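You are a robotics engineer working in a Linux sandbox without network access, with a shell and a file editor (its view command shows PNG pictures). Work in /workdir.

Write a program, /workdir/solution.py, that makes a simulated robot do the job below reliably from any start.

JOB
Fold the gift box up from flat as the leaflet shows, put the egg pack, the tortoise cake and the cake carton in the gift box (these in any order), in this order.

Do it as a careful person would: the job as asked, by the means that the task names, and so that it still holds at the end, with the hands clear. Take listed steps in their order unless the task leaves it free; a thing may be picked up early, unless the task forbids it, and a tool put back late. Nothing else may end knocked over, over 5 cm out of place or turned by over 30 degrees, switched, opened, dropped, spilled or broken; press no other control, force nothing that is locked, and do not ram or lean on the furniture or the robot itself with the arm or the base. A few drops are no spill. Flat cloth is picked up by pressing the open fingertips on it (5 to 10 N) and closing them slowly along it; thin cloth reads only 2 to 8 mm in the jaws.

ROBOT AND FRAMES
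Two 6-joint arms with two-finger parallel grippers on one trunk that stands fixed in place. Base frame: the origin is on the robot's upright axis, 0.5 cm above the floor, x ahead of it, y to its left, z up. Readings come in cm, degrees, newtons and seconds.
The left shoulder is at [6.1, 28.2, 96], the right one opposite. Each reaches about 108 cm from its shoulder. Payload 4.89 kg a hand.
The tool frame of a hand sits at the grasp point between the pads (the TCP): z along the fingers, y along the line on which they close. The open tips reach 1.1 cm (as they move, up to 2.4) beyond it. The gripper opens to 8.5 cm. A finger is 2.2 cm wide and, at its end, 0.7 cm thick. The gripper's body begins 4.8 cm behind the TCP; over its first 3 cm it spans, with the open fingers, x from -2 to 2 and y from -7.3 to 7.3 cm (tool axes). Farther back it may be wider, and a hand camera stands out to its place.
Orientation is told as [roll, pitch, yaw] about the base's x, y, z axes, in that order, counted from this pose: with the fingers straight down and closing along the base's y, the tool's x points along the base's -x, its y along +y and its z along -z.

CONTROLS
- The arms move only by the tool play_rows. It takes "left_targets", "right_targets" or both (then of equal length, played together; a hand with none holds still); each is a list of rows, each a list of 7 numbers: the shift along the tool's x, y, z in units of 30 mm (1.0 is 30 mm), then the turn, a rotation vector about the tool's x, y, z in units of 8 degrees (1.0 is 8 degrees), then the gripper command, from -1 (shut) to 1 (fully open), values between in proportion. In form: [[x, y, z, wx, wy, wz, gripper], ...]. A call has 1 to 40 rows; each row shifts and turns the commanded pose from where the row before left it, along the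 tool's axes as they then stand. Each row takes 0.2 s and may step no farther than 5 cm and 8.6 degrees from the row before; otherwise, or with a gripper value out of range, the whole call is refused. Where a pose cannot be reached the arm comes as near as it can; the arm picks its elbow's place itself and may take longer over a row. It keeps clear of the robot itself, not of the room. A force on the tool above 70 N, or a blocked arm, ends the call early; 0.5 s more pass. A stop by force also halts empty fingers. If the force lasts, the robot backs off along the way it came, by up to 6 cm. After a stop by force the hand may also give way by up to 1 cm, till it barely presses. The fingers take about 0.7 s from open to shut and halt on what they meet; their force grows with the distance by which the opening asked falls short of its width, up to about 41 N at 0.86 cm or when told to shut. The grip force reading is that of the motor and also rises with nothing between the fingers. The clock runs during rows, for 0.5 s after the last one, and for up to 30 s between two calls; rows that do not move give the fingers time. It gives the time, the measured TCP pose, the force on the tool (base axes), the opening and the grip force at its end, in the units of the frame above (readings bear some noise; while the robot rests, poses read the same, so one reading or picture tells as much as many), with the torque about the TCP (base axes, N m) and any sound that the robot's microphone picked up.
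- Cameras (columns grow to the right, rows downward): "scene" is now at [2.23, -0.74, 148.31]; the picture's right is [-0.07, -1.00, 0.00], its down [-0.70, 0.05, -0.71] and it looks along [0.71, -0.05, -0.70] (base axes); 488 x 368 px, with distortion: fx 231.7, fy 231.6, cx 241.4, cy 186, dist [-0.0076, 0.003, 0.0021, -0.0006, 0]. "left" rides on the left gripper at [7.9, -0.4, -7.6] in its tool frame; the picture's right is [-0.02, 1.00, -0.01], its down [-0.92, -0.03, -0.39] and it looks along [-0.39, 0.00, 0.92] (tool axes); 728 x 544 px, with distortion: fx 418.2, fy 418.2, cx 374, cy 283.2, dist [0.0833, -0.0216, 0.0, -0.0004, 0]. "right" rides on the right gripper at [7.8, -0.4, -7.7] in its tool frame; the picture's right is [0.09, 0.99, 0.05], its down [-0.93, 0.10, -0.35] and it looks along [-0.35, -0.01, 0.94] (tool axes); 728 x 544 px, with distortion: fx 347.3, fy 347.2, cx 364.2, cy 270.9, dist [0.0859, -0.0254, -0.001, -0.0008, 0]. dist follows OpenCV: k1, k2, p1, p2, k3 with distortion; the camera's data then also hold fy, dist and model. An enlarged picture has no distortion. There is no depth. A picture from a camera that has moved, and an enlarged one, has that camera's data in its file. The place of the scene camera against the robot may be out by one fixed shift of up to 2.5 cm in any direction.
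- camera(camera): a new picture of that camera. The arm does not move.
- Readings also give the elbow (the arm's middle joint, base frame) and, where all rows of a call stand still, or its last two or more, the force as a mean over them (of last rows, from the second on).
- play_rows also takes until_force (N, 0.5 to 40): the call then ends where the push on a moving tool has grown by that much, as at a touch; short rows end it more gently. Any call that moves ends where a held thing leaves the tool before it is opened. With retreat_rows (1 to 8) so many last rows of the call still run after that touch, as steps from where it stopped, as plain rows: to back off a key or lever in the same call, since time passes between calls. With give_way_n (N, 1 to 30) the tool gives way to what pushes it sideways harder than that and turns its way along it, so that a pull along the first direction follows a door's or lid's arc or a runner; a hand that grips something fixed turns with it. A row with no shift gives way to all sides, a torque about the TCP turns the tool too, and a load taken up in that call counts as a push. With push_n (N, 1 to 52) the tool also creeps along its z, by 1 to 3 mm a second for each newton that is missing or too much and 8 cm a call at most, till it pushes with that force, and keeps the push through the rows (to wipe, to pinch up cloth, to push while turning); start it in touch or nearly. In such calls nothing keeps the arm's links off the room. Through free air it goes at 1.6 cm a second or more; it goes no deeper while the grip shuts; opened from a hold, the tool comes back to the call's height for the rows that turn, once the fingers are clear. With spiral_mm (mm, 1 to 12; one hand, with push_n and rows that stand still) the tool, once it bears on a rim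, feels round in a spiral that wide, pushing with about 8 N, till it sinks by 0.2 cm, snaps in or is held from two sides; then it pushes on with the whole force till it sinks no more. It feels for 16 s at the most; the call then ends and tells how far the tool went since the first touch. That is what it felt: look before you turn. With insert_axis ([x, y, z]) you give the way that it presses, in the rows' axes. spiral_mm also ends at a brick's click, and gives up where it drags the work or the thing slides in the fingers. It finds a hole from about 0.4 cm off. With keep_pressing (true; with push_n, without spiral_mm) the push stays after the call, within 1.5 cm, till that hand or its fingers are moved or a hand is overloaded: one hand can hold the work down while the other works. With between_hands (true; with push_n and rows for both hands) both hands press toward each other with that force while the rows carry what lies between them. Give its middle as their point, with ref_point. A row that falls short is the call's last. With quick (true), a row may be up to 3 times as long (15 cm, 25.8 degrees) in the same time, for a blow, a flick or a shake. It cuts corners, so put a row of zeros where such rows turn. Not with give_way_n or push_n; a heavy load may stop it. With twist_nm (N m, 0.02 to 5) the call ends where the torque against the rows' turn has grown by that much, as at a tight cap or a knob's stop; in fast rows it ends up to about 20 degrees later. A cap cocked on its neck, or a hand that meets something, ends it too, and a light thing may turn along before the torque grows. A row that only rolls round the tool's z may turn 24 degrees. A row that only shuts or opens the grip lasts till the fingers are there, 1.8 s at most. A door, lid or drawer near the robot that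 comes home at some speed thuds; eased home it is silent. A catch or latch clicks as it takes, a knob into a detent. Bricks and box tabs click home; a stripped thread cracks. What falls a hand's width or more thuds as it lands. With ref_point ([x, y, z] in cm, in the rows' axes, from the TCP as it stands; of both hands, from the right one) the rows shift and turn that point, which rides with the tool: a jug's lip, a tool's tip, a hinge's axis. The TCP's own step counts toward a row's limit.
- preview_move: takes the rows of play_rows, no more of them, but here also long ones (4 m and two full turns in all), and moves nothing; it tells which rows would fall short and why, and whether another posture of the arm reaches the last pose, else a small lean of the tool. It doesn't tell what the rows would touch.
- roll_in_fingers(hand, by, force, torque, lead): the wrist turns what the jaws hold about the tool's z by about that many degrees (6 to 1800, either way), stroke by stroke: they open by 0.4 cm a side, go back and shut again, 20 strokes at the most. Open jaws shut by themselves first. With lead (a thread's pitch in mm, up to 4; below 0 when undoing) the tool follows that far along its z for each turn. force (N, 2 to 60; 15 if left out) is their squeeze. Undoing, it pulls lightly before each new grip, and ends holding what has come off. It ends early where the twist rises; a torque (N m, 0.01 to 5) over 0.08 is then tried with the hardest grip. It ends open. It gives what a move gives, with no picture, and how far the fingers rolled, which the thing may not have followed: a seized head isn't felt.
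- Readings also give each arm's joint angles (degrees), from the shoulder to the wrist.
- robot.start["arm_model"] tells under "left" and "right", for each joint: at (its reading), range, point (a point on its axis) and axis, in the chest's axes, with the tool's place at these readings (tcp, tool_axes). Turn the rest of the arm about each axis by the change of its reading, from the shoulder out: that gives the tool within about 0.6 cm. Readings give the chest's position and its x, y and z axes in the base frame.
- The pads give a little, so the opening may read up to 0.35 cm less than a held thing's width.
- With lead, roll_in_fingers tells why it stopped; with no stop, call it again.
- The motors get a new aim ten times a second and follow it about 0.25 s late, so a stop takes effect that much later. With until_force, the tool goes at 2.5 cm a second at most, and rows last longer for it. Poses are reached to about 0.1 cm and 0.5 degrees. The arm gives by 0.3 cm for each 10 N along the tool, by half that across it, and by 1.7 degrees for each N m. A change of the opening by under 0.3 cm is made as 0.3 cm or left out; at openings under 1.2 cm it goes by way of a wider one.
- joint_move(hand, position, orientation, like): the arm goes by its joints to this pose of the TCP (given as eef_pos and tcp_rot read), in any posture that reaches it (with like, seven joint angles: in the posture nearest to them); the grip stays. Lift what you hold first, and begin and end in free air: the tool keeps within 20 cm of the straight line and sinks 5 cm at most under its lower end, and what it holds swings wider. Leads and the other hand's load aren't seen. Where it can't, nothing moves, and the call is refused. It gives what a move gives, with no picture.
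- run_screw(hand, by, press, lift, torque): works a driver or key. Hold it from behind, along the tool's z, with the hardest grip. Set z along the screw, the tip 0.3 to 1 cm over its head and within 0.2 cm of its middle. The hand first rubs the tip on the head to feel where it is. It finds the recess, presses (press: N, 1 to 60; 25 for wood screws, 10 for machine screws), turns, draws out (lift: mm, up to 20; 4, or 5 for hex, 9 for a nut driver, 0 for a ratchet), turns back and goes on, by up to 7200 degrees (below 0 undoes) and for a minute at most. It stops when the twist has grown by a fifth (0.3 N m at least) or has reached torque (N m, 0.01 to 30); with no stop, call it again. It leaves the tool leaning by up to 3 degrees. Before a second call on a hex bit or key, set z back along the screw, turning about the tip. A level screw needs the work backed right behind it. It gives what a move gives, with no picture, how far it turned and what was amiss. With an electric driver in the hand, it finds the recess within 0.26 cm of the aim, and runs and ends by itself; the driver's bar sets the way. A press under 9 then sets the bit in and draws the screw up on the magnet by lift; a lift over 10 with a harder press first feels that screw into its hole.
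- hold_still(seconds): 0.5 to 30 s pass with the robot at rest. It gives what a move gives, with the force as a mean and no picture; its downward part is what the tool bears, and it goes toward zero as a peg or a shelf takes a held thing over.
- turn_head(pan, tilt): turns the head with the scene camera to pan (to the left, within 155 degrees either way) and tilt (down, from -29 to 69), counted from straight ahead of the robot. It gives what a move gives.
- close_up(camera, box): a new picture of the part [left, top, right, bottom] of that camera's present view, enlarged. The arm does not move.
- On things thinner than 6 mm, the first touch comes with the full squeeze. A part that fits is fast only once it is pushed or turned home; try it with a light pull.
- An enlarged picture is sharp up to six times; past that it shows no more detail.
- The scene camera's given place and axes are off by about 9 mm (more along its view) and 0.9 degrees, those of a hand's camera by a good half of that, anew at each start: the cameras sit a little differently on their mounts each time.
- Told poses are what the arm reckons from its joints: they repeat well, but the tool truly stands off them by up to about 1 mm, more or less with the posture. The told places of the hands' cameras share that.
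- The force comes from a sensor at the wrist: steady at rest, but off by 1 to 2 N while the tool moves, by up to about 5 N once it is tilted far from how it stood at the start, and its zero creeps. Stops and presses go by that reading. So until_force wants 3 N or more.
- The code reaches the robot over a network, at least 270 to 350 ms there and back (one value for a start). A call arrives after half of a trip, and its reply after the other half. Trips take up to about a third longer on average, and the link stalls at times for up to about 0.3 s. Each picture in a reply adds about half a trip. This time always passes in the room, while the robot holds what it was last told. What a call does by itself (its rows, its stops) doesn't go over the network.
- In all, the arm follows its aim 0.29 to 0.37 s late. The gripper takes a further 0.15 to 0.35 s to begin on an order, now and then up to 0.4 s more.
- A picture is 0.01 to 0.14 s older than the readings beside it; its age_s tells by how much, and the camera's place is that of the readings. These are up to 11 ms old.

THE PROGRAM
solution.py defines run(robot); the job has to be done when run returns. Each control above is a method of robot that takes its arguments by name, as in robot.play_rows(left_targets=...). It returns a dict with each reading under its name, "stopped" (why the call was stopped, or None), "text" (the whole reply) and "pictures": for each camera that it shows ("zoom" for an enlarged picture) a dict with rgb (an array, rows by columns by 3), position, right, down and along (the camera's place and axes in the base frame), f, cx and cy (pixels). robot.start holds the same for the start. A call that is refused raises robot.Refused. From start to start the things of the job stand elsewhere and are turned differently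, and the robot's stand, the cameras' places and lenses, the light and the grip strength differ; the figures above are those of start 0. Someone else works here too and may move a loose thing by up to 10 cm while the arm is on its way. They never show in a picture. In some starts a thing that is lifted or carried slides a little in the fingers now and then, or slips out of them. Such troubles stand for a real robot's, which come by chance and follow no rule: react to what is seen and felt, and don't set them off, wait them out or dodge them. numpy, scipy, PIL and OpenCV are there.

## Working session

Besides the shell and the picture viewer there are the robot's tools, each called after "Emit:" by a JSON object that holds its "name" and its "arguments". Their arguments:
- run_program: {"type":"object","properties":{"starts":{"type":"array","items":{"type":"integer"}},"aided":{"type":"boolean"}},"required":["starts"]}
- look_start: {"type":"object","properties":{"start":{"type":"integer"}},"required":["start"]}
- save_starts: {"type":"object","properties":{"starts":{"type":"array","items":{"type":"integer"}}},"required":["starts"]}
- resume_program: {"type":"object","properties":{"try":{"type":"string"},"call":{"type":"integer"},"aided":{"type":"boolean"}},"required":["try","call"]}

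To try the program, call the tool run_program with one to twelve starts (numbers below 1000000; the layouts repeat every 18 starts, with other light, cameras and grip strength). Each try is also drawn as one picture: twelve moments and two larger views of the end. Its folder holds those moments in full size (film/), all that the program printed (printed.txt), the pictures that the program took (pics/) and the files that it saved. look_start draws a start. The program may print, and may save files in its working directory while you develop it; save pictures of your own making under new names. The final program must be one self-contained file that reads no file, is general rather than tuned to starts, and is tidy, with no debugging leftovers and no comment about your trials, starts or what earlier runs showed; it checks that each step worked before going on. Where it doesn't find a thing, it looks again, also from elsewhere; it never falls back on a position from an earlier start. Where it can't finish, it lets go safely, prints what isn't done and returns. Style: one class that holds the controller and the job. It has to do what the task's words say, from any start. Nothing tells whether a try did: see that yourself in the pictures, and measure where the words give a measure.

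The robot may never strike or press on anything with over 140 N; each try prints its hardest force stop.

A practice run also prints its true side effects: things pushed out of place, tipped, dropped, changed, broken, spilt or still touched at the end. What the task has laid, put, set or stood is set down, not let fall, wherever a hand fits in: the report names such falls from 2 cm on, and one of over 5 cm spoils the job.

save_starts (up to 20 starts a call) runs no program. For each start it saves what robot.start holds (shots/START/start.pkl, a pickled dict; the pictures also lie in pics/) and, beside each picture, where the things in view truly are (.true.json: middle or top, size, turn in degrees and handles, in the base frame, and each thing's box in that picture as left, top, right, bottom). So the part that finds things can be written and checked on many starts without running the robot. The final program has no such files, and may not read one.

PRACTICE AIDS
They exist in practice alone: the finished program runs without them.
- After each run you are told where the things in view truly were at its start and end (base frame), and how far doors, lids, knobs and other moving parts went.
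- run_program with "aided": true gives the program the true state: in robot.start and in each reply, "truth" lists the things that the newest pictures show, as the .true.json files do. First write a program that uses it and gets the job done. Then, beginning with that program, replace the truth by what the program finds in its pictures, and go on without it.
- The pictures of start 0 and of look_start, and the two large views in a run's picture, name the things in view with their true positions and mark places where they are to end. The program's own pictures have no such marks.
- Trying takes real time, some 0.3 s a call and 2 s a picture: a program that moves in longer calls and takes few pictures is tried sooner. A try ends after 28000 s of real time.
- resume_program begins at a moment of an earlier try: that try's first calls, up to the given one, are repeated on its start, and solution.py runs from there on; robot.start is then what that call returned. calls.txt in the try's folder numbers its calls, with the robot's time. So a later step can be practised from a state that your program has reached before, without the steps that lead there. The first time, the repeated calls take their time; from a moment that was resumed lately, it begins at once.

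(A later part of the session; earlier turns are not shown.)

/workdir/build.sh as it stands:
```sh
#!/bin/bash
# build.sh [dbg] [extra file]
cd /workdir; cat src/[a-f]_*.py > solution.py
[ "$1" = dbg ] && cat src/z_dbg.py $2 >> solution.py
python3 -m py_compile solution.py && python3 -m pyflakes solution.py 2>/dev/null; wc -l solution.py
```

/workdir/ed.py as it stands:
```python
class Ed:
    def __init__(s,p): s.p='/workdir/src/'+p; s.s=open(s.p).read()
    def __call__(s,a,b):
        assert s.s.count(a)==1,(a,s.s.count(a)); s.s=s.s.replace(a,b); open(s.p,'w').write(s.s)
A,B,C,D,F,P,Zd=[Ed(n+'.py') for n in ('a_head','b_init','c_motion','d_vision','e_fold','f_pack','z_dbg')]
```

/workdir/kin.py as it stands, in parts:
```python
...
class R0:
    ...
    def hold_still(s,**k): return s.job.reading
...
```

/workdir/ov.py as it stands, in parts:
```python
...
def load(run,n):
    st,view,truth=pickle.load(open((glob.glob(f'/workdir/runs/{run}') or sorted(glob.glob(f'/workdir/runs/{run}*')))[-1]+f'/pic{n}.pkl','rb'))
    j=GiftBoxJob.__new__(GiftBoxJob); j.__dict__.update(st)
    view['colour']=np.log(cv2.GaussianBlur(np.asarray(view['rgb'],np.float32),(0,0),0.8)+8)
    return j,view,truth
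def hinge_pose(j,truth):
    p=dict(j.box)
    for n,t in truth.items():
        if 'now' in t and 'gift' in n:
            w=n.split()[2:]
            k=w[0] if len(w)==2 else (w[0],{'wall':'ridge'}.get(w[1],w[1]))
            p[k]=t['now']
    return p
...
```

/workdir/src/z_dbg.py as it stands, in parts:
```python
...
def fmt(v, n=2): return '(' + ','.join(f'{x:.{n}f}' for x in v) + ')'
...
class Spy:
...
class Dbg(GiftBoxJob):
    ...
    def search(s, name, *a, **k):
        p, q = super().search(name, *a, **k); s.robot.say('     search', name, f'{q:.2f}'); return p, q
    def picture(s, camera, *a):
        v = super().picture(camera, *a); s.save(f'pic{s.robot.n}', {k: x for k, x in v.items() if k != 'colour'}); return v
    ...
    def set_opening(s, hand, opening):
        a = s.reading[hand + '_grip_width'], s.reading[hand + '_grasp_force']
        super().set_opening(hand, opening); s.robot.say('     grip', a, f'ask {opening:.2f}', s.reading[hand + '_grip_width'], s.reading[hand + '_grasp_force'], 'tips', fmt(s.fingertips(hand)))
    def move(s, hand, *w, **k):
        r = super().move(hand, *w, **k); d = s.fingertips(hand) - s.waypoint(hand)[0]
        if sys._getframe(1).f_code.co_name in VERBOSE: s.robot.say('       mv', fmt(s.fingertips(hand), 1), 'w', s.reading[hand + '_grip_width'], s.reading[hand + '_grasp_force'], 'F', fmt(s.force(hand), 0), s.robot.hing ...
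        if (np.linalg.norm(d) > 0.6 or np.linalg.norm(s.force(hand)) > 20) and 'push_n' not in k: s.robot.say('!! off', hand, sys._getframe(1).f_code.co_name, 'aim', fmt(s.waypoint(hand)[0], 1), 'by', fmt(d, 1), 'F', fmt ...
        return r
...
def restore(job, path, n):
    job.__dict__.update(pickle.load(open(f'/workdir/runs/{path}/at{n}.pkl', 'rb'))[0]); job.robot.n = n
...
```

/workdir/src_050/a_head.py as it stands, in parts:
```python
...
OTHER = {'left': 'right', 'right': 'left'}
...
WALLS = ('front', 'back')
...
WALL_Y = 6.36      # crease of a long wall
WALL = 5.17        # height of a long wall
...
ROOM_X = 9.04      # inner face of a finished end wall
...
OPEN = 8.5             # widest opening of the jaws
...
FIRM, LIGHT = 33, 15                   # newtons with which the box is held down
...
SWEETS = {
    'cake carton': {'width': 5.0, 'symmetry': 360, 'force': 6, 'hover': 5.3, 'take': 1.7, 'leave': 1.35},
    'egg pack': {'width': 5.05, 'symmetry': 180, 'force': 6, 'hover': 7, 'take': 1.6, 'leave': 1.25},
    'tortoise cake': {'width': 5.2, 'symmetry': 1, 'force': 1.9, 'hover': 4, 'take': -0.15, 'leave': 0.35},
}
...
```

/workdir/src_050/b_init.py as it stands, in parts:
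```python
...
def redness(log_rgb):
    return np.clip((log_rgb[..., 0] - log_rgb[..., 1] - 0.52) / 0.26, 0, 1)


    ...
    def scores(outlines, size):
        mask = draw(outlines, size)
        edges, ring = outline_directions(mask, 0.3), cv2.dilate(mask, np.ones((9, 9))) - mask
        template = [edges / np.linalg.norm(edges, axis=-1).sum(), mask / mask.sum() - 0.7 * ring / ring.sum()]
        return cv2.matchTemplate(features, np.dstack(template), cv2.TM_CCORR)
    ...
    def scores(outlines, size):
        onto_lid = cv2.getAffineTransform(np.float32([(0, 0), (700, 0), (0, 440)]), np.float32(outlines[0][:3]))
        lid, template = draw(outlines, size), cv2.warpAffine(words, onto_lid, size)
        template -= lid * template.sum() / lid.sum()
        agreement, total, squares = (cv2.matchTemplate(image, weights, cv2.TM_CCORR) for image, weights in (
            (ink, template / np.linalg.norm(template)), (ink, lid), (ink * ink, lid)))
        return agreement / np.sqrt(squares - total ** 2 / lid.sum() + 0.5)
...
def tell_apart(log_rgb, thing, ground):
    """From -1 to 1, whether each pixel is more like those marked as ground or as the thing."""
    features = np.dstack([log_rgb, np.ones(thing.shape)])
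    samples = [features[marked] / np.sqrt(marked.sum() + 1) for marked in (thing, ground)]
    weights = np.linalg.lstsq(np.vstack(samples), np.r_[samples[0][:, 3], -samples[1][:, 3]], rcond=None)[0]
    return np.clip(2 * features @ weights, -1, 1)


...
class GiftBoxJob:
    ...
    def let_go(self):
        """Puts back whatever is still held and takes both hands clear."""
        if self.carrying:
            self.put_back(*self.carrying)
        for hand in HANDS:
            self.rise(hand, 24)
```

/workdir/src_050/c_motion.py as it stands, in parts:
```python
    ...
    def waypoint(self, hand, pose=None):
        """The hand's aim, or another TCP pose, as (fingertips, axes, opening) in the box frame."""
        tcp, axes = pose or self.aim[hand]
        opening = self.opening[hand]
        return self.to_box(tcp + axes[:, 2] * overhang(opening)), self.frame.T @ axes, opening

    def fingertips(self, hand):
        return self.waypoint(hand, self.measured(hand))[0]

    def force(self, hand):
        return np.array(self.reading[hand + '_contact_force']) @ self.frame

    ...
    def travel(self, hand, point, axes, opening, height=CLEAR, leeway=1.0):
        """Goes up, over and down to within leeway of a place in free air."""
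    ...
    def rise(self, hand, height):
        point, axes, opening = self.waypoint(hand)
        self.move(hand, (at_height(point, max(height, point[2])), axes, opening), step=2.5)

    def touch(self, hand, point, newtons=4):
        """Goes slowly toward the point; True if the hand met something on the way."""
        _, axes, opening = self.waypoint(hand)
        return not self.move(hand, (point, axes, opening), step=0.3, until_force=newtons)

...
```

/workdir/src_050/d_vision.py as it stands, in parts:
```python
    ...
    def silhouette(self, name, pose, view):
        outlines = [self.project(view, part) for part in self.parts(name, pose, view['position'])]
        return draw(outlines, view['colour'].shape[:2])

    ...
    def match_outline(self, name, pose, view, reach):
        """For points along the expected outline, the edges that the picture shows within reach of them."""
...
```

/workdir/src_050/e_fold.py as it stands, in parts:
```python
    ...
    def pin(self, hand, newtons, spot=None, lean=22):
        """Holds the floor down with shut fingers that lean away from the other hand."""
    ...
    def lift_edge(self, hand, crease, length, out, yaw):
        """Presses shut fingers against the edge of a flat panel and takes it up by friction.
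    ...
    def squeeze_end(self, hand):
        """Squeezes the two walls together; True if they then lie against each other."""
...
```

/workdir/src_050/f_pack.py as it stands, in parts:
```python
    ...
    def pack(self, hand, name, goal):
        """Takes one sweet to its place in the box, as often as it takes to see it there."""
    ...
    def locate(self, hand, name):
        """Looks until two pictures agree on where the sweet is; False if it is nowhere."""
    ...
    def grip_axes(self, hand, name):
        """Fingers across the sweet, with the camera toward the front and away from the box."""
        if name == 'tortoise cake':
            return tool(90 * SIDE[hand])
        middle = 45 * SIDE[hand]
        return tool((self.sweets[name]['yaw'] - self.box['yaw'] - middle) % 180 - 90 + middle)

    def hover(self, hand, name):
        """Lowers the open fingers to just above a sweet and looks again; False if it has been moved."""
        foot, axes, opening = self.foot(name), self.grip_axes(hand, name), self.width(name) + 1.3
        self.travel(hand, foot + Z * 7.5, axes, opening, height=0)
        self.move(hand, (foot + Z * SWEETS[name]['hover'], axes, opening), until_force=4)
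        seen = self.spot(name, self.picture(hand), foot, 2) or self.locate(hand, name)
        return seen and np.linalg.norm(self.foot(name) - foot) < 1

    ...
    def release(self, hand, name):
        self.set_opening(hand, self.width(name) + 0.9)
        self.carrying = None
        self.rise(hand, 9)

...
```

```bash
cd /workdir && for s in 1810 1813 1814 1815; do grep " mv \|lift_edge" runs/051_start$s/log.txt | awk '/ mv /{f=$7} /lift_edge/{printf "%s:%s ", $4, f}'; echo; done
cat > dev/r25.py <<'E'
def run(robot):
    j = Dbg(Spy(robot)); restore(j, '051_start1815', 239)
    hand = 'left'
    def s(r): return f"{r['left_grip_width']}/{r['left_grasp_force']}{'S' if r.get('stopped') else ''}{r.get('heard') or ''}"
    for name, squeezes in (('egg pack', [0.65] * 8 + [0.55] * 16 + [0.85, 0.95, 0.55]), ('tortoise cake', [0.9] * 10 + [1.1] * 4 + [1.3] * 2 + [0.9] * 2)):
        sweet = SWEETS[name]
        if name != 'egg pack': j.locate(hand, name); j.hover(hand, name)
        foot, axes, width = j.foot(name), j.grip_axes(hand, name), j.width(name)
        j.travel(hand, foot + Z * j.fingertips(hand)[2], axes, width + 1.3, height=0)
        j.move(hand, (foot + Z * (sweet['take'] + 1.2), axes, width + 1.3), until_force=4)
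        if j.touch(hand, foot + Z * sweet['take']): j.rise(hand, j.fingertips(hand)[2] + 0.2)
        out = []
        for q in squeezes:
            j.set_opening(hand, width + 0.4)
            p, a, _ = j.waypoint(hand)
            j.move(hand, (p, a, width - q), restarts=0); out.append(f'[{q}] ' + s(j.reading) + ' ' + s(j.robot.hold_still(seconds=0.5)))
        print(name, round(width, 2), *out)
        j.release(hand, name)
    j.let_go()
E
./build.sh dbg dev/r25.py
```

```text
right:31.4 right:30.7 left:32.9 left:31.3 right:32.7 right:30.5 
right:30.0 right:27.0 right:27.2 right:27.1 right:26.9 right:26.6 right:26.3 right:26.6 right:26.7 right:27.2 
right:33.4 right:35.4 right:35.0 left:28.0 left:34.5 right:34.9 right:35.1 
right:19.2 right:18.9 left:23.6 left:21.8 right:23.7 right:19.1 
1140 solution.py
```

Emit:
{"name": "resume_program", "arguments": {"try": "051_start1815", "call": 239, "aided": true}}

```text
start 1815: the program ran to its end; ended at 854 s after 153 calls; force stops 0; side effects: none; picture: runs/056_start1815/film.png
truly, at the start (base frame, cm): gift box middle [42.2, -35.9, 73.9], turned -101.0 degrees; egg pack middle [58.1, -1.6, 77.1], turned -75.0 degrees; gift box inside top [42.6, -36.0, 74.0], turned -101.0 degrees; tortoise cake middle [48.8, -2.8, 75.5], turned 159.0 degrees; cake carton middle [39.3, -5.0, 76.0], turned 84.0 degrees; sweets tray middle [49.0, -3.8, 74.4], turned -81.0 degrees; gift box left inner wall middle [45.5, -18.4, 73.9], turned to 0.0 degrees (shut 90.0, open 0.0); gift box left wall top middle [45.0, -21.1, 73.9], turned to 0.0 degrees (shut 90.0, open 0.0); gift box left back ear middle [53.1, -25.6, 73.9], turned to 0.0 degrees (shut 90.0, open 0.0); gift box right back ear middle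 [48.5, -49.5, 73.9], turned to 0.0 degrees (shut 90.0, open 0.0); gift box right outer wall middle [39.9, -47.9, 73.9], turned to 0.0 degrees (shut 90.0, open 0.0); gift box left outer wall middle [44.5, -23.9, 73.9], turned to 0.0 degrees (shut 90.0, open 0.0); gift box right wall top middle [39.4, -50.7, 73.9], turned to 0.0 degrees (shut 90.0, open 0.0); gift box back wall middle [51.0, -37.6, 73.9], turned to 0.0 degrees (shut 90.0, open 0.0); gift box right inner wall middle [38.8, -53.4, 73.9], turned to 0.0 degrees (shut 90.0, open 0.0); gift box right front ear middle [31.3, -46.2, 73.9], turned to 0.0 degrees (shut 90.0, open 0.0)
truly, at the end (base frame, cm): gift box middle [52.5, -31.6, 73.9], turned -100.0 degrees; egg pack middle [58.1, -1.5, 77.1], turned -75.0 degrees; gift box inside top [52.9, -31.7, 74.0], turned -100.0 degrees; tortoise cake middle [48.9, -2.9, 75.5], turned 159.0 degrees; cake carton middle [51.3, -38.1, 75.8], turned 170.0 degrees; gift box right wall top middle [50.8, -40.8, 79.1], turned to 89.7 degrees (shut 90.0, open 0.0); gift box right outer wall middle [50.7, -41.1, 76.5], turned to 89.5 degrees (shut 90.0, open 0.0); gift box right inner wall middle [50.8, -40.6, 76.5], turned to 89.5 degrees (shut 90.0, open 0.0); sweets tray middle [49.0, -3.8, 74.4], turned -81.0 degrees; gift box left wall top middle [54.1, -22.4, 79.1], turned to 88.2 degrees (shut 90.0, open 0.0); gift box left front ear middle [50.6, -21.8, 76.3], turned to 89.6 degrees (shut 90.0, open 0.0); gift box front wall middle [46.2, -30.5, 76.5], turned to 89.4 degrees (shut 90.0, open 0.0); gift box back wall middle [58.7, -32.8, 76.5], turned to 90.2 degrees (shut 90.0, open 0.0); gift box left outer wall middle [54.2, -22.2, 76.5], turned to 89.5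 degrees (shut 90.0, open 0.0); gift box left inner wall middle [54.1, -22.7, 76.5], turned to 91.0 degrees (shut 90.0, open 0.0); gift box left back ear middle [57.6, -23.0, 76.3], turned to 89.6 degrees (shut 90.0, open 0.0)
truly, parts that move: gift box left inner wall turns from 90 (shut) to 0 (open) degrees: 0 at the start, 0 to 91 on the way, 91 at the end; gift box left wall top turns from 90 (shut) to 0 (open) degrees: 0 at the start, 0 to 88.2 on the way, 88.2 at the end; gift box left back ear turns from 90 (shut) to 0 (open) degrees: 0 at the start, 0 to 89.6 on the way, 89.6 at the end; gift box right back ear turns from 90 (shut) to 0 (open) degrees: 0 at the start, 0 to 0 on the way, 0 at the end; gift box right outer wall turns from 90 (shut) to 0 (open) degrees: 0 at the start, 0 to 89.5 on the way, 89.5 at the end; gift box left outer wall turns from 90 (shut) to 0 (open) degrees: 0 at the start, 0 to 89.5 on the way, 89.5 at the end; gift box right wall top turns from 90 (shut) to 0 (open) degrees: 0 at the start, 0 to 89.7 on the way, 89.7 at the end; gift box back wall turns from 90 (shut) to 0 (open) degrees: 0 at the start, 0 to 90.2 on the way, 90.2 at the end
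egg pack 5.51 [0.65] 5.12/7.6 5.15/7.5 [0.65] 5.12/7.4 5.12/7.4 [0.65] 5.12/8.1 5.12/7.8 [0.65] 5.12/7.5 5.12/8.2 [0.65] 5.12/7.3 5.12/8.0 [0.65] 5.12/8.0 5.12/7.6 [0.65] 5.12/7.2 5.12/7.6 [0.65] 5.12/8.0 5.12/7.9 [0.55] 5.15/4.3 5.15/4.9 [0.55] 5.15/5.2 5.15/5.2 [0.55] 5.15/5.5 5.15/5.7 [0.55] 5.15/5.9 5.15/5.3 [0.55] 5.15/5.8 5.15/5.2 [0.55] 5.15/5.3 5.15/5.9 [0.55] 5.15/5.7 5.15/5.8 [0.55] 5.15/5.7 5.15/6.2 [0.55] 5.15/6.1 5.15/5.5 [0.55] 5.15/5.6 5.15/5.9 [0.55] 5.15/5.9 5.15/5.9 [0.55] 5.15/6.2 5.15/5.2 [0.55] 5.15/5.2 5.15/5.5 [0.55] 5.15/5.6 5.15/6.1 [0.55] 5.15/5.3 5.15/6.2 [0.55] 5.15/5.3 5.15/5.4 [0.85] 5.08/14.1 5.08/13.9 [0.95] 5.05/15.9 5.05/16.3 [0.55] 5.12/7.2 5.12/6.8
tortoise cake 5.06 [0.9] 4.25/3.8 4.25/3.0 [0.9] 4.2/9.6 4.33/4.3 [0.9] 4.28/2.6 4.28/2.7 [0.9] 4.28/2.9 4.28/2.9 [0.9] 4.28/3.1 4.33/2.4 [0.9] 4.28/2.8 4.33/3.0 [0.9] 4.33/3.4 4.33/3.1 [0.9] 4.33/3.1 4.33/2.6 [0.9] 4.33/2.7 4.33/2.6 [0.9] 4.33/2.0 4.33/3.0 [1.1] 4.15/4.6 4.15/4.0 [1.1] 4.12/4.6 4.12/5.0 [1.1] 4.12/5.1 4.12/4.8 [1.1] 4.15/5.0 4.15/4.5 [1.3] 4.0/6.8 4.0/6.6 [1.3] 4.0/7.2 4.0/6.8 [0.9] 4.28/3.3 4.28/2.7 [0.9] 4.28/3.0 4.28/2.7
```

```bash
cd /workdir && python3 - <<'E'
s=open('dev/r25.py').read()
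import re
a=s.index("(('egg pack'"); b=s.index(":\n",a)
s=s[:a]+"(('tortoise cake', [0.75] * 10 + [0.85] * 10 + [0.95] * 12 + [1.45, 0.9, 0.9]),)"+s[b:]
open('dev/r25.py','w').write(s)
E
./build.sh dbg dev/r25.py
```

```text
1140 solution.py
```

Emit:
{"name": "resume_program", "arguments": {"try": "051_start1815", "call": 239, "aided": true}}

```text
start 1815: the program ran to its end; ended at 792 s after 118 calls; force stops 0; side effects: none; picture: runs/057_start1815/film.png
truly, at the start (base frame, cm): gift box middle [42.2, -35.9, 73.9], turned -101.0 degrees; egg pack middle [58.1, -1.6, 77.1], turned -75.0 degrees; gift box inside top [42.6, -36.0, 74.0], turned -101.0 degrees; tortoise cake middle [48.8, -2.8, 75.5], turned 159.0 degrees; cake carton middle [39.3, -5.0, 76.0], turned 84.0 degrees; sweets tray middle [49.0, -3.8, 74.4], turned -81.0 degrees; gift box left inner wall middle [45.5, -18.4, 73.9], turned to 0.0 degrees (shut 90.0, open 0.0); gift box left wall top middle [45.0, -21.1, 73.9], turned to 0.0 degrees (shut 90.0, open 0.0); gift box left back ear middle [53.1, -25.6, 73.9], turned to 0.0 degrees (shut 90.0, open 0.0); gift box right back ear middle [48.5, -49.5, 73.9], turned to 0.0 degrees (shut 90.0, open 0.0); gift box right outer wall middle [39.9, -47.9, 73.9], turned to 0.0 degrees (shut 90.0, open 0.0); gift box left outer wall middle [44.5, -23.9, 73.9], turned to 0.0 degrees (shut 90.0, open 0.0); gift box right wall top middle [39.4, -50.7, 73.9], turned to 0.0 degrees (shut 90.0, open 0.0); gift box back wall middle [51.0, -37.6, 73.9], turned to 0.0 degrees (shut 90.0, open 0.0); gift box right inner wall middle [38.8, -53.4, 73.9], turned to 0.0 degrees (shut 90.0, open 0.0); gift box right front ear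 middle [31.3, -46.2, 73.9], turned to 0.0 degrees (shut 90.0, open 0.0)
truly, at the end (base frame, cm): gift box middle [52.5, -31.6, 73.9], turned -100.0 degrees; egg pack middle [58.1, -1.6, 77.1], turned -75.0 degrees; gift box inside top [52.9, -31.7, 74.0], turned -100.0 degrees; tortoise cake middle [48.8, -2.9, 75.5], turned 159.0 degrees; cake carton middle [51.3, -38.1, 75.8], turned 170.0 degrees; gift box right wall top middle [50.8, -40.8, 79.1], turned to 89.7 degrees (shut 90.0, open 0.0); gift box right outer wall middle [50.7, -41.1, 76.5], turned to 89.5 degrees (shut 90.0, open 0.0); gift box right inner wall middle [50.8, -40.6, 76.5], turned to 89.5 degrees (shut 90.0, open 0.0); sweets tray middle [49.0, -3.8, 74.4], turned -81.0 degrees; gift box left wall top middle [54.1, -22.4, 79.1], turned to 88.2 degrees (shut 90.0, open 0.0); gift box left front ear middle [50.6, -21.8, 76.3], turned to 89.6 degrees (shut 90.0, open 0.0); gift box front wall middle [46.2, -30.5, 76.5], turned to 89.4 degrees (shut 90.0, open 0.0); gift box back wall middle [58.7, -32.8, 76.5], turned to 90.2 degrees (shut 90.0, open 0.0); gift box left outer wall middle [54.2, -22.2, 76.5], turned to 89.5 degrees (shut 90.0, open 0.0); gift box left inner wall middle [54.1, -22.7, 76.5], turned to 91.0 degrees (shut 90.0, open 0.0); gift box left back ear middle [57.6, -23.0, 76.3], turned to 89.6 degrees (shut 90.0, open 0.0)
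truly, parts that move: gift box left inner wall turns from 90 (shut) to 0 (open) degrees: 0 at the start, 0 to 91 on the way, 91 at the end; gift box left wall top turns from 90 (shut) to 0 (open) degrees: 0 at the start, 0 to 88.2 on the way, 88.2 at the end; gift box left back ear turns from 90 (shut) to 0 (open) degrees: 0 at the start, 0 to 89.6 on the way, 89.6 at the end; gift box right back ear turns from 90 (shut) to 0 (open) degrees: 0 at the start, 0 to 0 on the way, 0 at the end; gift box right outer wall turns from 90 (shut) to 0 (open) degrees: 0 at the start, 0 to 89.5 on the way, 89.5 at the end; gift box left outer wall turns from 90 (shut) to 0 (open) degrees: 0 at the start, 0 to 89.5 on the way, 89.5 at the end; gift box right wall top turns from 90 (shut) to 0 (open) degrees: 0 at the start, 0 to 89.7 on the way, 89.7 at the end; gift box back wall turns from 90 (shut) to 0 (open) degrees: 0 at the start, 0 to 90.2 on the way, 90.2 at the end
tortoise cake 5.05 [0.75] 4.4/2.1 4.4/1.9 [0.75] 4.4/2.5 4.4/2.3 [0.75] 4.35/2.7 4.35/2.6 [0.75] 4.4/2.1 4.4/2.5 [0.75] 4.35/1.8 4.35/1.6 [0.75] 4.35/2.4 4.35/2.0 [0.75] 4.33/2.4 4.33/2.1 [0.75] 4.4/1.6 4.4/1.6 [0.75] 4.35/2.1 4.35/2.1 [0.75] 4.35/2.3 4.35/2.4 [0.85] 4.25/3.4 4.25/3.4 [0.85] 4.33/2.8 4.33/2.3 [0.85] 4.33/2.9 4.33/2.6 [0.85] 4.33/2.3 4.33/3.0 [0.85] 4.33/2.9 4.33/3.2 [0.85] 4.33/2.5 4.33/2.6 [0.85] 4.33/2.4 4.33/2.9 [0.85] 4.33/2.7 4.33/3.1 [0.85] 4.33/2.7 4.33/2.9 [0.85] 4.33/2.8 4.33/3.0 [0.95] 4.25/4.0 4.25/3.0 [0.95] 4.25/2.9 4.25/3.3 [0.95] 4.28/2.8 4.28/3.1 [0.95] 4.28/3.2 4.28/3.1 [0.95] 4.2/4.2 4.2/4.2 [0.95] 4.25/4.0 4.25/3.8 [0.95] 4.25/3.7 4.25/3.9 [0.95] 4.25/2.9 4.25/3.3 [0.95] 4.28/2.6 4.28/3.4 [0.95] 4.2/6.6 4.28/5.0 [0.95] 4.28/3.8 4.28/3.0 [0.95] 4.28/3.2 4.28/3.0 [1.45] 3.95/10.9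 3.92/9.6 [0.9] 4.28/2.4 4.28/3.0 [0.9] 4.28/3.2 4.28/2.5
```

```bash
cd /workdir && python3 - <<'E'
import glob,re,os
for d in sorted(glob.glob('runs/03[4-9]*')+glob.glob('runs/0[45]*')):
    if not os.path.exists(d+'/log.txt'): continue
    out=[]
    for l in open(d+'/log.txt'):
        if 'fold_ears@' in l: break
        m=re.search(r'lift_edge@\d+ \w+ -> (\S+) \|(.*)',l)
        if m:
            a=[int(x) for x in re.findall(r'[FB]W=(-?\d+)',m.group(2)) if int(x)<75]
            out.append(f"{m.group(1)}/{max(a or [0])}")
        if 'fold_wall@' in l: out.append('|')
    if out: print(d[5:],*out)
E
ls -d runs/*/ | wc -l; for r in 030 032 034 043 044 046 051; do echo $r $(ls runs/${r}_*/pic*.pkl 2>/dev/null | wc -l); done; nproc; cat dev/e13.py | head -40
```

```text
034_start0 0.8/0 11.0/48 | 6.9/48 |
034_start1 0.9/0 12.3/47 | 9.2/48 |
034_start14 8.7/46 | 12.3/47 |
034_start2 9.8/47 | 7.1/49 |
034_start3 10.2/46 | 10.3/47 |
034_start4 9.4/47 | 13.7/44 |
034_start7 12.2/46 | 9.2/49 |
034_start9 1.7/0 10.9/47 | 8.2/49 |
044_start10 1.2/0 11.3/48 | 10.9/48 |
044_start11 0.7/3 3.3/49 | 7.0/48 |
044_start12 0.4/3 3.4/50 | 8.7/48 |
044_start13 0.9/0 9.8/47 | 7.9/48 |
044_start16 10.1/46 | 10.9/48 |
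044_start17 10.6/45 | 8.8/48 |
044_start5 10.2/46 | 7.9/48 |
044_start6 9.3/47 | 8.7/47 |
044_start8 10.6/47 | 8.4/48 |
046_start1 11.7/46 | 11.4/50 |
046_start13 1.1/0 11.0/47 | 7.9/49 |
046_start18 0.9/0 11.9/46 | 9.6/49 |
046_start20 9.1/46 | 6.4/48 |
046_start21 4.9/48 | 11.3/47 |
046_start22 11.1/47 | 9.4/46 |
046_start25 8.7/46 | 13.1/47 |
046_start27 1.3/0 4.1/48 | 7.2/48 |
046_start32 9.2/46 | 9.8/47 |
046_start33 11.8/48 | 2.2/0 12.2/47 |
051_start1810 9.6/45 | 8.0/48 |
051_start1813 2.8/10 1.7/52 1.4/56 1.7/56 1.1/57 2.1/57 2.4/58 1.4/57 0.4/57 1.4/59
051_start1814 1.6/0 10.3/48 | 10.4/48 |
051_start1815 8.8/48 | 10.2/45 |
99
030 17
032 59
034 321
043 13
044 285
046 364
051 134
2
def stretch(h, p, R):
    side = 1 if h == 'left' else -1
    w = p - 24.2 * R[:, 2] - np.array([6, 42 * side, 96])
    r = np.hypot(w[0], w[1]); rho = np.sqrt(max(r * r - 13.3 ** 2, 0))
    a = np.arctan2(w[1], w[0]) + side * np.arctan2(13.3, rho)
    u = np.array([np.cos(a), np.sin(a), 0]); k = np.array([-R[2, 2], R[:, 2] @ u]); k /= np.linalg.norm(k)
    return np.linalg.norm(np.array([rho, w[2]]) - 10 * k)
def run(robot):
    c = Ctl(robot); c.scene = robot.start['pictures']['scene']
    th = {t['name']: t for t in robot.start['truth']}
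    b = th['gift box']
    c.frame([*b['centre'][:2], b['foot_top_z'][0]], b['yaw'])
    for h, P, R in [('left', (x, 3, 0), tool(-90, l, 180)) for x, l in ((-8, 25), (-5, 25), (-3, 25), (-1, 25), (1, 25), (1, 40), (3, 40))] + [('right', (3, y, 0), tool(0, 20, 90)) for y in (-2, 0, 1, 2, 3)] + [('right', (3, y, 0), tool(0, 20, -90)) for y in (-40, -44, -46, -48, -50, -54)]:
        p, R, _ = tip(P, R); p = c.W(p); R = c.B @ R; p0, R0 = c.pose(h)
        r = robot.preview_move(**{h + '_targets': [[*map(float, R0.T @ (p - p0) / 3), *map(float, Rot.from_matrix(R0.T @ R).as_rotvec(degrees=True) / 8), 1]]})
        print(h, P, round(stretch(h, p, R), 1), r['text'][:170].replace('\n', ' '), list(r.keys()) if P[0] == -8 or P[1] == -54 else '')
    R = tool(0)
    c.go(right=[tip((0, 0, 8), R), tip((0, 0, 1), R)])
    c.go(right=[tip((0, 0, -1), R)], step=0.2, until_force=4, tag='touch')
    p = c.L(c.cmd['right'][0])
    c.go(right=[(p, R, 0)] * 3 + [(p - Y * 11, R, 0)], step=0.6, push_n=10, tag='drag'); ang(c)
    c.cmd['right'] = c.pose('right')
    c.go(right=[tip((0, -11, 15), R)])
    c.frame([0, 0, b['foot_top_z'][0]], -90)
    for name, tipz in (('cake carton', 1.8), ('egg pack', 1.2)):
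        t = th[name]; p = c.L(t['centre']); w = t['size'][1]
        yaw = (t['yaw'] + 90) % 180 - 90
        R = tool(yaw)
        at = lambda z, g: ((p[0], p[1], z + ext(w)), R, g)
        c.go(left=[at(12, 8.5)]); c.truth('left')
        c.go(left=[at(8, w + 1.5), at(tipz, w + 1.5)], step=2)
        for s in (0.2, 0.35, 0.5, 0.65, 1.0):
            c.go(left=[at(tipz, w - s)]); wait(c, 0.5)
            print(name, w, s, c.last['left_grip_width'], c.last['left_grasp_force'])
            c.go(left=[at(tipz, w + 0.6)])
        c.go(left=[at(12, w + 1.5)])
```

```bash
cd /workdir && cat > dev/c1.py <<'E'
import sys; sys.path.insert(0,'/workdir')
from ov import *
import re,os,multiprocessing as mp
cv2.setNumThreads(1)
def cases():
    for d in sorted(glob.glob('/workdir/runs/034*')+glob.glob('/workdir/runs/04[46]*')+glob.glob('/workdir/runs/05[1]*')+glob.glob('/workdir/runs/0[6-9]*')+glob.glob('/workdir/runs/05[89]*')):
        if not os.path.exists(d+'/log.txt'): continue
        pics=sorted(int(re.search(r'pic(\d+)',f).group(1)) for f in glob.glob(d+'/pic[0-9]*.pkl'))
        for l in open(d+'/log.txt'):
            m=re.match(r'\s*(\d+)\s+\d+ (fold_wall|fold_ears|raise_end)@(\d+) (\w+) (\w*)',l)
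            if m:
                b,step,a,hand,wall=m.groups()
                for n in pics:
                    if int(a)<n<=int(b): yield os.path.basename(d),n,step,hand,wall
def work(c):
    run,n,step,hand,wall=c
    j,view,truth=load(run,n)
    if view['camera']!=hand: return []
    tp=hinge_pose(j,truth)
    sets={'fold_wall':[[{wall:a} for a in range(120,-1,-4)]],'fold_ears':[[{(hand,w):a} for a in (85,0,-10,-20)] for w in WALLS],
      'raise_end':[[{(hand,'outer'):o,(hand,'inner'):i} for i in (8,22) for o in range(72,-1,-3)]]}[step]
    out=[]
    for choices in sets:
        masks=np.array([j.silhouette('gift box',{**j.box,**a},view)>0 for a in choices])
        anywhere=masks.any(0).astype(np.uint8)
        table=cv2.dilate(anywhere,np.ones((90,90)))>cv2.dilate(anywhere,np.ones((15,15)))
        card=tell_apart(view['colour'],masks.all(0)&(redness(view['colour'])>0.5),table)
        cover=np.array([card[m].sum() for m in masks])
        r={}
        for reach in (0.25,0.5):
            ms=[j.match_outline('gift box',{**j.box,**a},view,reach) for a in choices]
            r[reach]=np.array([(len(m['a']),m['expected']) for m in ms])
        key=list(choices[0])[0]
        out.append(dict(case=c,key=key,true=tp[key],angles=np.array([a[key] for a in choices]),cover=cover,edge=r,area=(masks.any(0)&~masks.all(0)).sum()))
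        j.box.update(choices[np.argmax(cover>cover.max()-40)])
    return out
if __name__=='__main__':
    with mp.Pool(2) as p: res=[x for r in p.map(work,list(cases())) for x in r]
    pickle.dump(res,open('/workdir/dev/creases.pkl','wb')); print(len(res))
E
time OMP_NUM_THREADS=1 python3 dev/c1.py
cat > dev/c2.py <<'E'
import pickle,numpy as np
res=pickle.load(open('/workdir/dev/creases.pkl','rb'))
def ev(f,show=False):
    o={}
    for r in res:
        s=f(r); i=np.argmax(s>s.max()-40); step=r['case'][2]
        tol={'fold_wall':14,'fold_ears':40,'raise_end':14}[step]
        good=abs(r['angles']-r['true'])<=tol
        margin=s[good].max()-s[~good].max() if good.any() else 0
        o.setdefault(step,[]).append((abs(r['angles'][i]-r['true'])>tol,margin))
        if show and abs(r['angles'][i]-r['true'])>tol: print('   ',r['case'],r['key'],r['true'],r['angles'][i],round(margin))
    return ' '.join(f"{k}: {sum(x[0] for x in v)}/{len(v)} m={np.percentile([x[1] for x in v],[0,3,10,50]).round()}" for k,v in o.items())
print('old',ev(lambda r:r['cover'],True))
for reach in (0.25,0.5):
  for lam in (100,200,400,800):
    for pen in (0.5,0.75,1):
        print(reach,lam,pen,ev(lambda r:r['cover']+lam*(r['edge'][reach][:,0]-pen*r['edge'][reach][:,1])))
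E
python3 dev/c2.py
```

```text
453
    ('051_start1814', 144, 'raise_end', 'right', '') ('right', 'outer') 46.4 27 -270
    ('051_start1814', 150, 'raise_end', 'right', '') ('right', 'outer') 49.7 27 -322
    ('051_start1814', 157, 'raise_end', 'right', '') ('right', 'outer') 50.7 24 -788
    ('051_start1814', 163, 'raise_end', 'right', '') ('right', 'outer') 51.0 30 -391
old fold_wall: 0/120 m=[ 365.  522.  969. 1884.] fold_ears: 0/240 m=[1007. 1195. 1395. 1939.] raise_end: 4/93 m=[-788. -283. 2965. 5460.]
0.25 100 0.5 fold_wall: 0/120 m=[ 464. 1134. 1942. 3350.] fold_ears: 0/240 m=[1965. 2224. 2407. 3244.] raise_end: 0/93 m=[ 1038.  3405.  4895. 10555.]
0.25 100 0.75 fold_wall: 0/120 m=[ 439. 1055. 1795. 3910.] fold_ears: 0/240 m=[1654. 1964. 2278. 3017.] raise_end: 0/93 m=[ 1488.  3749.  4915. 10755.]
0.25 100 1 fold_wall: 0/120 m=[ 414.  977. 1643. 4223.] fold_ears: 0/240 m=[1329. 1733. 2128. 2833.] raise_end: 0/93 m=[ 1938.  4093.  4935. 10947.]
0.25 200 0.5 fold_wall: 0/120 m=[ 514. 1503. 2624. 4793.] fold_ears: 0/240 m=[2431. 2959. 3229. 4555.] raise_end: 0/93 m=[ 6038.  6451.  7196. 14472.]
0.25 200 0.75 fold_wall: 0/120 m=[ 464. 1325. 2505. 5473.] fold_ears: 0/240 m=[1979. 2341. 2811. 4095.] raise_end: 0/93 m=[ 6340.  6493.  7127. 15141.]
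0.25 200 1 fold_wall: 0/120 m=[ 414. 1148. 2320. 6123.] fold_ears: 0/240 m=[1329. 1866. 2375. 3741.] raise_end: 0/93 m=[ 6340.  6519.  7149. 15441.]
0.25 400 0.5 fold_wall: 0/120 m=[ 614. 2288. 3666. 7657.] fold_ears: 0/240 m=[2950. 4265. 4805. 7242.] raise_end: 0/93 m=[ 9817.  9951. 11132. 23114.]
0.25 400 0.75 fold_wall: 0/120 m=[ 514. 1931. 3595. 8669.] fold_ears: 0/240 m=[2350. 2960. 3901. 6295.] raise_end: 0/93 m=[ 9717. 10025. 11053. 23823.]
0.25 400 1 fold_wall: 0/120 m=[  414.  1574.  3483. 10019.] fold_ears: 0/240 m=[1277. 1706. 2847. 5601.] raise_end: 0/93 m=[ 9617. 10101. 10884. 22639.]
0.25 800 0.5 fold_wall: 0/120 m=[  814.  3603.  5667. 12848.] fold_ears: 0/240 m=[ 3750.  6535.  7708. 12625.] raise_end: 0/93 m=[16147. 16976. 18153. 35435.]
0.25 800 0.75 fold_wall: 0/120 m=[  614.  3144.  5701. 15319.] fold_ears: 0/240 m=[ 2550.  3821.  5998. 10691.] raise_end: 0/93 m=[16217. 17149. 18412. 36544.]
0.25 800 1 fold_wall: 0/120 m=[  414.  2430.  5483. 18019.] fold_ears: 1/240 m=[-323. 1368. 3841. 9013.] raise_end: 0/93 m=[11608. 15283. 17613. 33344.]
0.5 100 0.5 fold_wall: 1/120 m=[-360.  608. 1269. 2677.] fold_ears: 0/240 m=[1940. 2212. 2427. 3251.] raise_end: 0/93 m=[1038. 3081. 4314. 9746.]
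0.5 100 0.75 fold_wall: 0/120 m=[ 439.  655. 1368. 2752.] fold_ears: 0/240 m=[1790. 2112. 2326. 3028.] raise_end: 0/93 m=[ 1488.  3390.  4329. 10047.]
0.5 100 1 fold_wall: 0/120 m=[ 365.  562. 1268. 2872.] fold_ears: 0/240 m=[1529. 1822. 2199. 2814.] raise_end: 0/93 m=[ 1922.  3488.  4344. 10247.]
0.5 200 0.5 fold_wall: 4/120 m=[-3460.   271.  1411.  3260.] fold_ears: 0/240 m=[2640. 3059. 3372. 4550.] raise_end: 0/93 m=[ 4740.  5058.  6024. 13623.]
0.5 200 0.75 fold_wall: 1/120 m=[-360.  506. 1366. 3318.] fold_ears: 0/240 m=[2340. 2799. 3087. 4067.] raise_end: 0/93 m=[ 4740.  5046.  6060. 14027.]
0.5 200 1 fold_wall: 0/120 m=[ 365.  562. 1400. 3442.] fold_ears: 0/240 m=[1729. 2309. 2720. 3655.] raise_end: 0/93 m=[ 4740.  5035.  6050. 14377.]
0.5 400 0.5 fold_wall: 4/120 m=[-9660.  -360.  1388.  4281.] fold_ears: 0/240 m=[3855. 4350. 5188. 7239.] raise_end: 0/93 m=[ 6740.  7143.  8602. 18961.]
0.5 400 0.75 fold_wall: 3/120 m=[-3460.   607.  1468.  4618.] fold_ears: 0/240 m=[3429. 3899. 4494. 6203.] raise_end: 0/93 m=[ 6740.  7139.  8630. 20614.]
0.5 400 1 fold_wall: 0/120 m=[ 365.  407. 1545. 4787.] fold_ears: 0/240 m=[2129. 3064. 3553. 5391.] raise_end: 0/93 m=[ 6740.  7130.  8553. 19317.]
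0.5 800 0.5 fold_wall: 4/120 m=[-21876.  -1738.   1486.   6142.] fold_ears: 0/240 m=[ 5655.  6939.  8856. 12433.] raise_end: 0/93 m=[ 9064. 10695. 12928. 27132.]
0.5 800 0.75 fold_wall: 3/120 m=[-9641.   707.  1619.  7020.] fold_ears: 0/240 m=[ 5357.  5965.  7070. 10436.] raise_end: 0/93 m=[10740. 11158. 13593. 30118.]
0.5 800 1 fold_wall: 1/120 m=[-2805.   407.  1666.  7187.] fold_ears: 0/240 m=[2929. 4442. 5210. 9013.] raise_end: 0/93 m=[10740. 11288. 13107. 27338.]
real	0m50.278s
user	1m32.387s
sys	0m3.670s
```

```bash
cd /workdir && grep -v " mv " runs/051_start1815/log.txt | awk '$1>=168 && $1<=197' | cut -c1-330; sed -n 174,192p runs/051_start1815/calls.txt | tr '\n' ';'; echo; grep -B6 -A3 "70 N" runs/044_start16/log.txt | cut -c1-200
```

```text
168  420 !! heard click, click
168  420 lock_end@150 right -> None | BW=87 FW=87 LBE=85 LFE=85 LIW=2 LOW=40 LWT=5 RBE=90 RFE=90 RIW=90 ROW=90 RWT=90
175  436      fit gift box left err=(-0.01,0.03,-0.05) yaw+0.6 q=0.99 front=86.81 back=87.42 outer=40.92 inner=6.07
175  436 pin@168 right -> None | BW=87 FW=87 LBE=85 LFE=85 LIW=1 LOW=40 LWT=5 RBE=90 RFE=90 RIW=90 ROW=89 RWT=90
179  451 roll_in@175 left -> True | BW=87 FW=87 LBE=90 LFE=90 LIW=57 LOW=90 LWT=101 RBE=90 RFE=90 RIW=90 ROW=89 RWT=90
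184  462 !! STOP stopped in row 5 (left hand): the held thing left the tool; the commanded pose is now the measured one
186  465 !! STOP stopped in row 2 (right hand): the force on the tool passed its limit at 70 N (the readings are from after the stop); the commanded pose is now the me
194  481 squeeze_end@179 left -> True | BW=87 FW=87 LBE=90 LFE=90 LIW=99 LOW=90 LWT=80 RBE=90 RFE=90 RIW=90 ROW=89 RWT=90
196  487 !! heard click, click
196  487 lock_end@168 left -> None | BW=89 FW=87 LBE=90 LFE=90 LIW=91 LOW=90 LWT=88 RBE=90 RFE=90 RIW=90 ROW=90 RWT=90
174 435.5 s play_rows;175 435.8 s camera;176 440.5 s play_rows;177 441.8 s play_rows;178 446.3 s play_rows;179 450.7 s play_rows;180 452.6 s play_rows;181 454.9 s play_rows;182 457.0 s play_rows;183 459.5 s play_rows;184 462.1 s play_rows;185 463.3 s play_rows;186 465.0 s play_rows;187 467.1 s play_rows;188 468.6 s play_rows;189 470.6 s play_rows;190 472.9 s play_rows;191 475.0 s play_rows;192 477.0 s play_rows;
153  376 squeeze_end@139 right -> True | BW=86 FW=86 LBE=85 LFE=85 LIW=3 LOW=42 LWT=5 RBE=90 RFE=90 RIW=98 ROW=90 RWT=82
155  382 !! heard click, click
155  382 lock_end@134 right -> None | BW=87 FW=87 LBE=85 LFE=85 LIW=3 LOW=42 LWT=5 RBE=90 RFE=90 RIW=91 ROW=90 RWT=89
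162  397      fit gift box left err=(0.02,0.08,0.03) yaw+0.1 q=0.81 front=86.92 back=87.78 outer=42.61 inner=9.19
162  397 pin@155 right -> None | BW=87 FW=87 LBE=85 LFE=85 LIW=3 LOW=42 LWT=5 RBE=90 RFE=90 RIW=91 ROW=89 RWT=89
165  411 roll_in@162 left -> True | BW=87 FW=87 LBE=90 LFE=90 LIW=56 LOW=90 LWT=104 RBE=90 RFE=90 RIW=91 ROW=89 RWT=89
168  418 !! STOP stopped in row 5 (right hand): the force on the tool passed its limit at 70 N (the readings are from after the stop); the commanded pose is now the me
179  441 squeeze_end@165 left -> True | BW=87 FW=87 LBE=90 LFE=90 LIW=97 LOW=90 LWT=82 RBE=90 RFE=90 RIW=91 ROW=89 RWT=89
181  447 !! heard click, click
181  447 lock_end@155 left -> None | BW=89 FW=87 LBE=90 LFE=90 LIW=90 LOW=90 LWT=89 RBE=90 RFE=90 RIW=91 ROW=90 RWT=89
```

```bash
cd /workdir && python3 - <<'E'
exec(open('ed.py').read())
D('''        """Takes the first choice of crease angles with which the box covers the card in the picture best."""
        masks = np.array([self.silhouette('gift box', {**self.box, **angles}, view) > 0 for angles in choices])
''','''        """Takes the first choice of crease angles that best explains the card's area and edges in the picture."""
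        poses = [{**self.box, **angles} for angles in choices]
        masks = np.array([self.silhouette('gift box', pose, view) > 0 for pose in poses])
        matches = [self.match_outline('gift box', pose, view, 0.25) for pose in poses]
''')
D('''        cover = np.array([card[mask].sum() for mask in masks])
        self.box.update(choices[np.argmax(cover > cover.max() - 40)])
''','''        scores = np.array([card[mask].sum() + 300 * (len(match['edges']) - match['expected'] / 2)
                           for mask, match in zip(masks, matches)])
        self.box = poses[np.argmax(scores > scores.max() - 40)]
''')
F('''        for _ in range(10):
            self.pin(OTHER[hand], FIRM, -aside - out * 2.3, 32)
            if self.box[wall] < 60:
                if self.lift_edge(hand, out * WALL_Y - aside, WALL, out, 0) < 2.8:
                    continue
''','''        for _ in range(6):
            self.pin(OTHER[hand], FIRM, -aside - out * 2.3, 32)
            if self.box[wall] < 60:
                for _ in range(2):  # an edge that puts no load on the fingers may have slipped off them
                    if self.lift_edge(hand, out * WALL_Y - aside, WALL, out, 0) > 4.5:
                        break
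''')
A('''# Nominal width, the turn after which it looks the same, the least grip force, and how low the
# fingertips go to hover over the sweet, to take it and to leave it in the box.
SWEETS = {
    'cake carton': {'width': 5.0, 'symmetry': 360, 'force': 6, 'hover': 5.3, 'take': 1.7, 'leave': 1.35},
    'egg pack': {'width': 5.05, 'symmetry': 180, 'force': 6, 'hover': 7, 'take': 1.6, 'leave': 1.25},
    'tortoise cake': {'width': 5.2, 'symmetry': 1, 'force': 1.9, 'hover': 4, 'take': -0.15, 'leave': 0.35},
}''','''# Nominal width, the turn after which it looks the same, the grip force and how much the sweet gives
# under it, and how low the fingertips go to hover over the sweet, to take it and to leave it in the box.
SWEETS = {
    'cake carton': {'width': 5.0, 'symmetry': 360, 'force': 10, 'give': 0, 'hover': 5.3, 'take': 1.7, 'leave': 1.35},
    'egg pack': {'width': 5.05, 'symmetry': 180, 'force': 10, 'give': 0.11, 'hover': 7, 'take': 1.6, 'leave': 1.25},
    'tortoise cake': {'width': 5.2, 'symmetry': 1, 'force': 3, 'give': 0.7, 'hover': 4, 'take': -0.15, 'leave': 0.35},
}''')
A('''FINGER = 1.1 ''','''FULL_SQUEEZE = 1.3     # how far under a thing's width the jaws must be sent to grip with all their strength
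FINGER = 1.1 ''')
B('''        self.carrying = None
        self.clicks = 0
''','''        self.carrying = None
        self.grip_strength = None
        self.clicks = 0
''')
P('''        self.pack(hand, 'cake carton', -near * ROOM_X)
''','''        self.set_opening(hand, 0)
        self.grip_strength = self.reading[hand + '_grasp_force']
        self.set_opening(hand, OPEN)
        self.pack(hand, 'cake carton', -near * ROOM_X)
''')
P('''        """Takes a sweet from above with a measured squeeze; True if it is held."""
''','''        """Takes a sweet from above; True if it is held.

        The jaws go to their squeeze in one stroke, as they can bite hard when they stall on a light touch.
        """
''')
P('''            for squeeze in np.arange(0.45, 1.3, 0.1):
                self.set_opening(hand, width + 0.4)
                self.set_opening(hand, width - squeeze)
                if self.reading[hand + '_grasp_force'] > sweet['force']:
''','''            squeeze = sweet['give'] + FULL_SQUEEZE * sweet['force'] / self.grip_strength
            for further in (0, 0.3, 0.6):
                self.set_opening(hand, width + 0.4)
                self.set_opening(hand, width - squeeze - further)
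                if self.reading[hand + '_grasp_force'] > 0.6 * sweet['force']:
''')
P("< SWEETS[name]['force'] / 2","< 0.3 * SWEETS[name]['force']")
Zd('VERBOSE = ["lift_edge"]','VERBOSE = []')
E
cat > dev/r26.py <<'E'
def run(robot):
    j = Dbg(Spy(robot)); restore(j, '051_start1815', 179)
    mv = Dbg.move
    def move(s, hand, *w, **k):
        r = mv(s, hand, *w, **k); q = s.reading
        print(s.robot.n, hand, 'L', fmt(s.fingertips('left')), q['left_grip_width'], q['left_grasp_force'], fmt(s.force('left'), 0), 'R', fmt(s.fingertips('right')), fmt(s.force('right'), 0), q['right_grasp_force'], q.get('right_still pressing with'), (q['stopped'] or '')[:60])
        return r
    Dbg.move = move
    j.squeeze_end('left')
E
./build.sh dbg dev/r26.py
```

```text
1130 solution.pyTraceback (most recent call last):
  File "<stdin>", line 2, in <module>
  File "<string>", line 4, in __call__
AssertionError: ('        """Takes the first choice of crease angles with which the box covers the card in the picture best."""\n        masks = np.array([self.silhouette(\'gift box\', {**self.box, **angles}, view) > 0 for angles in choices])\n', 0)
```

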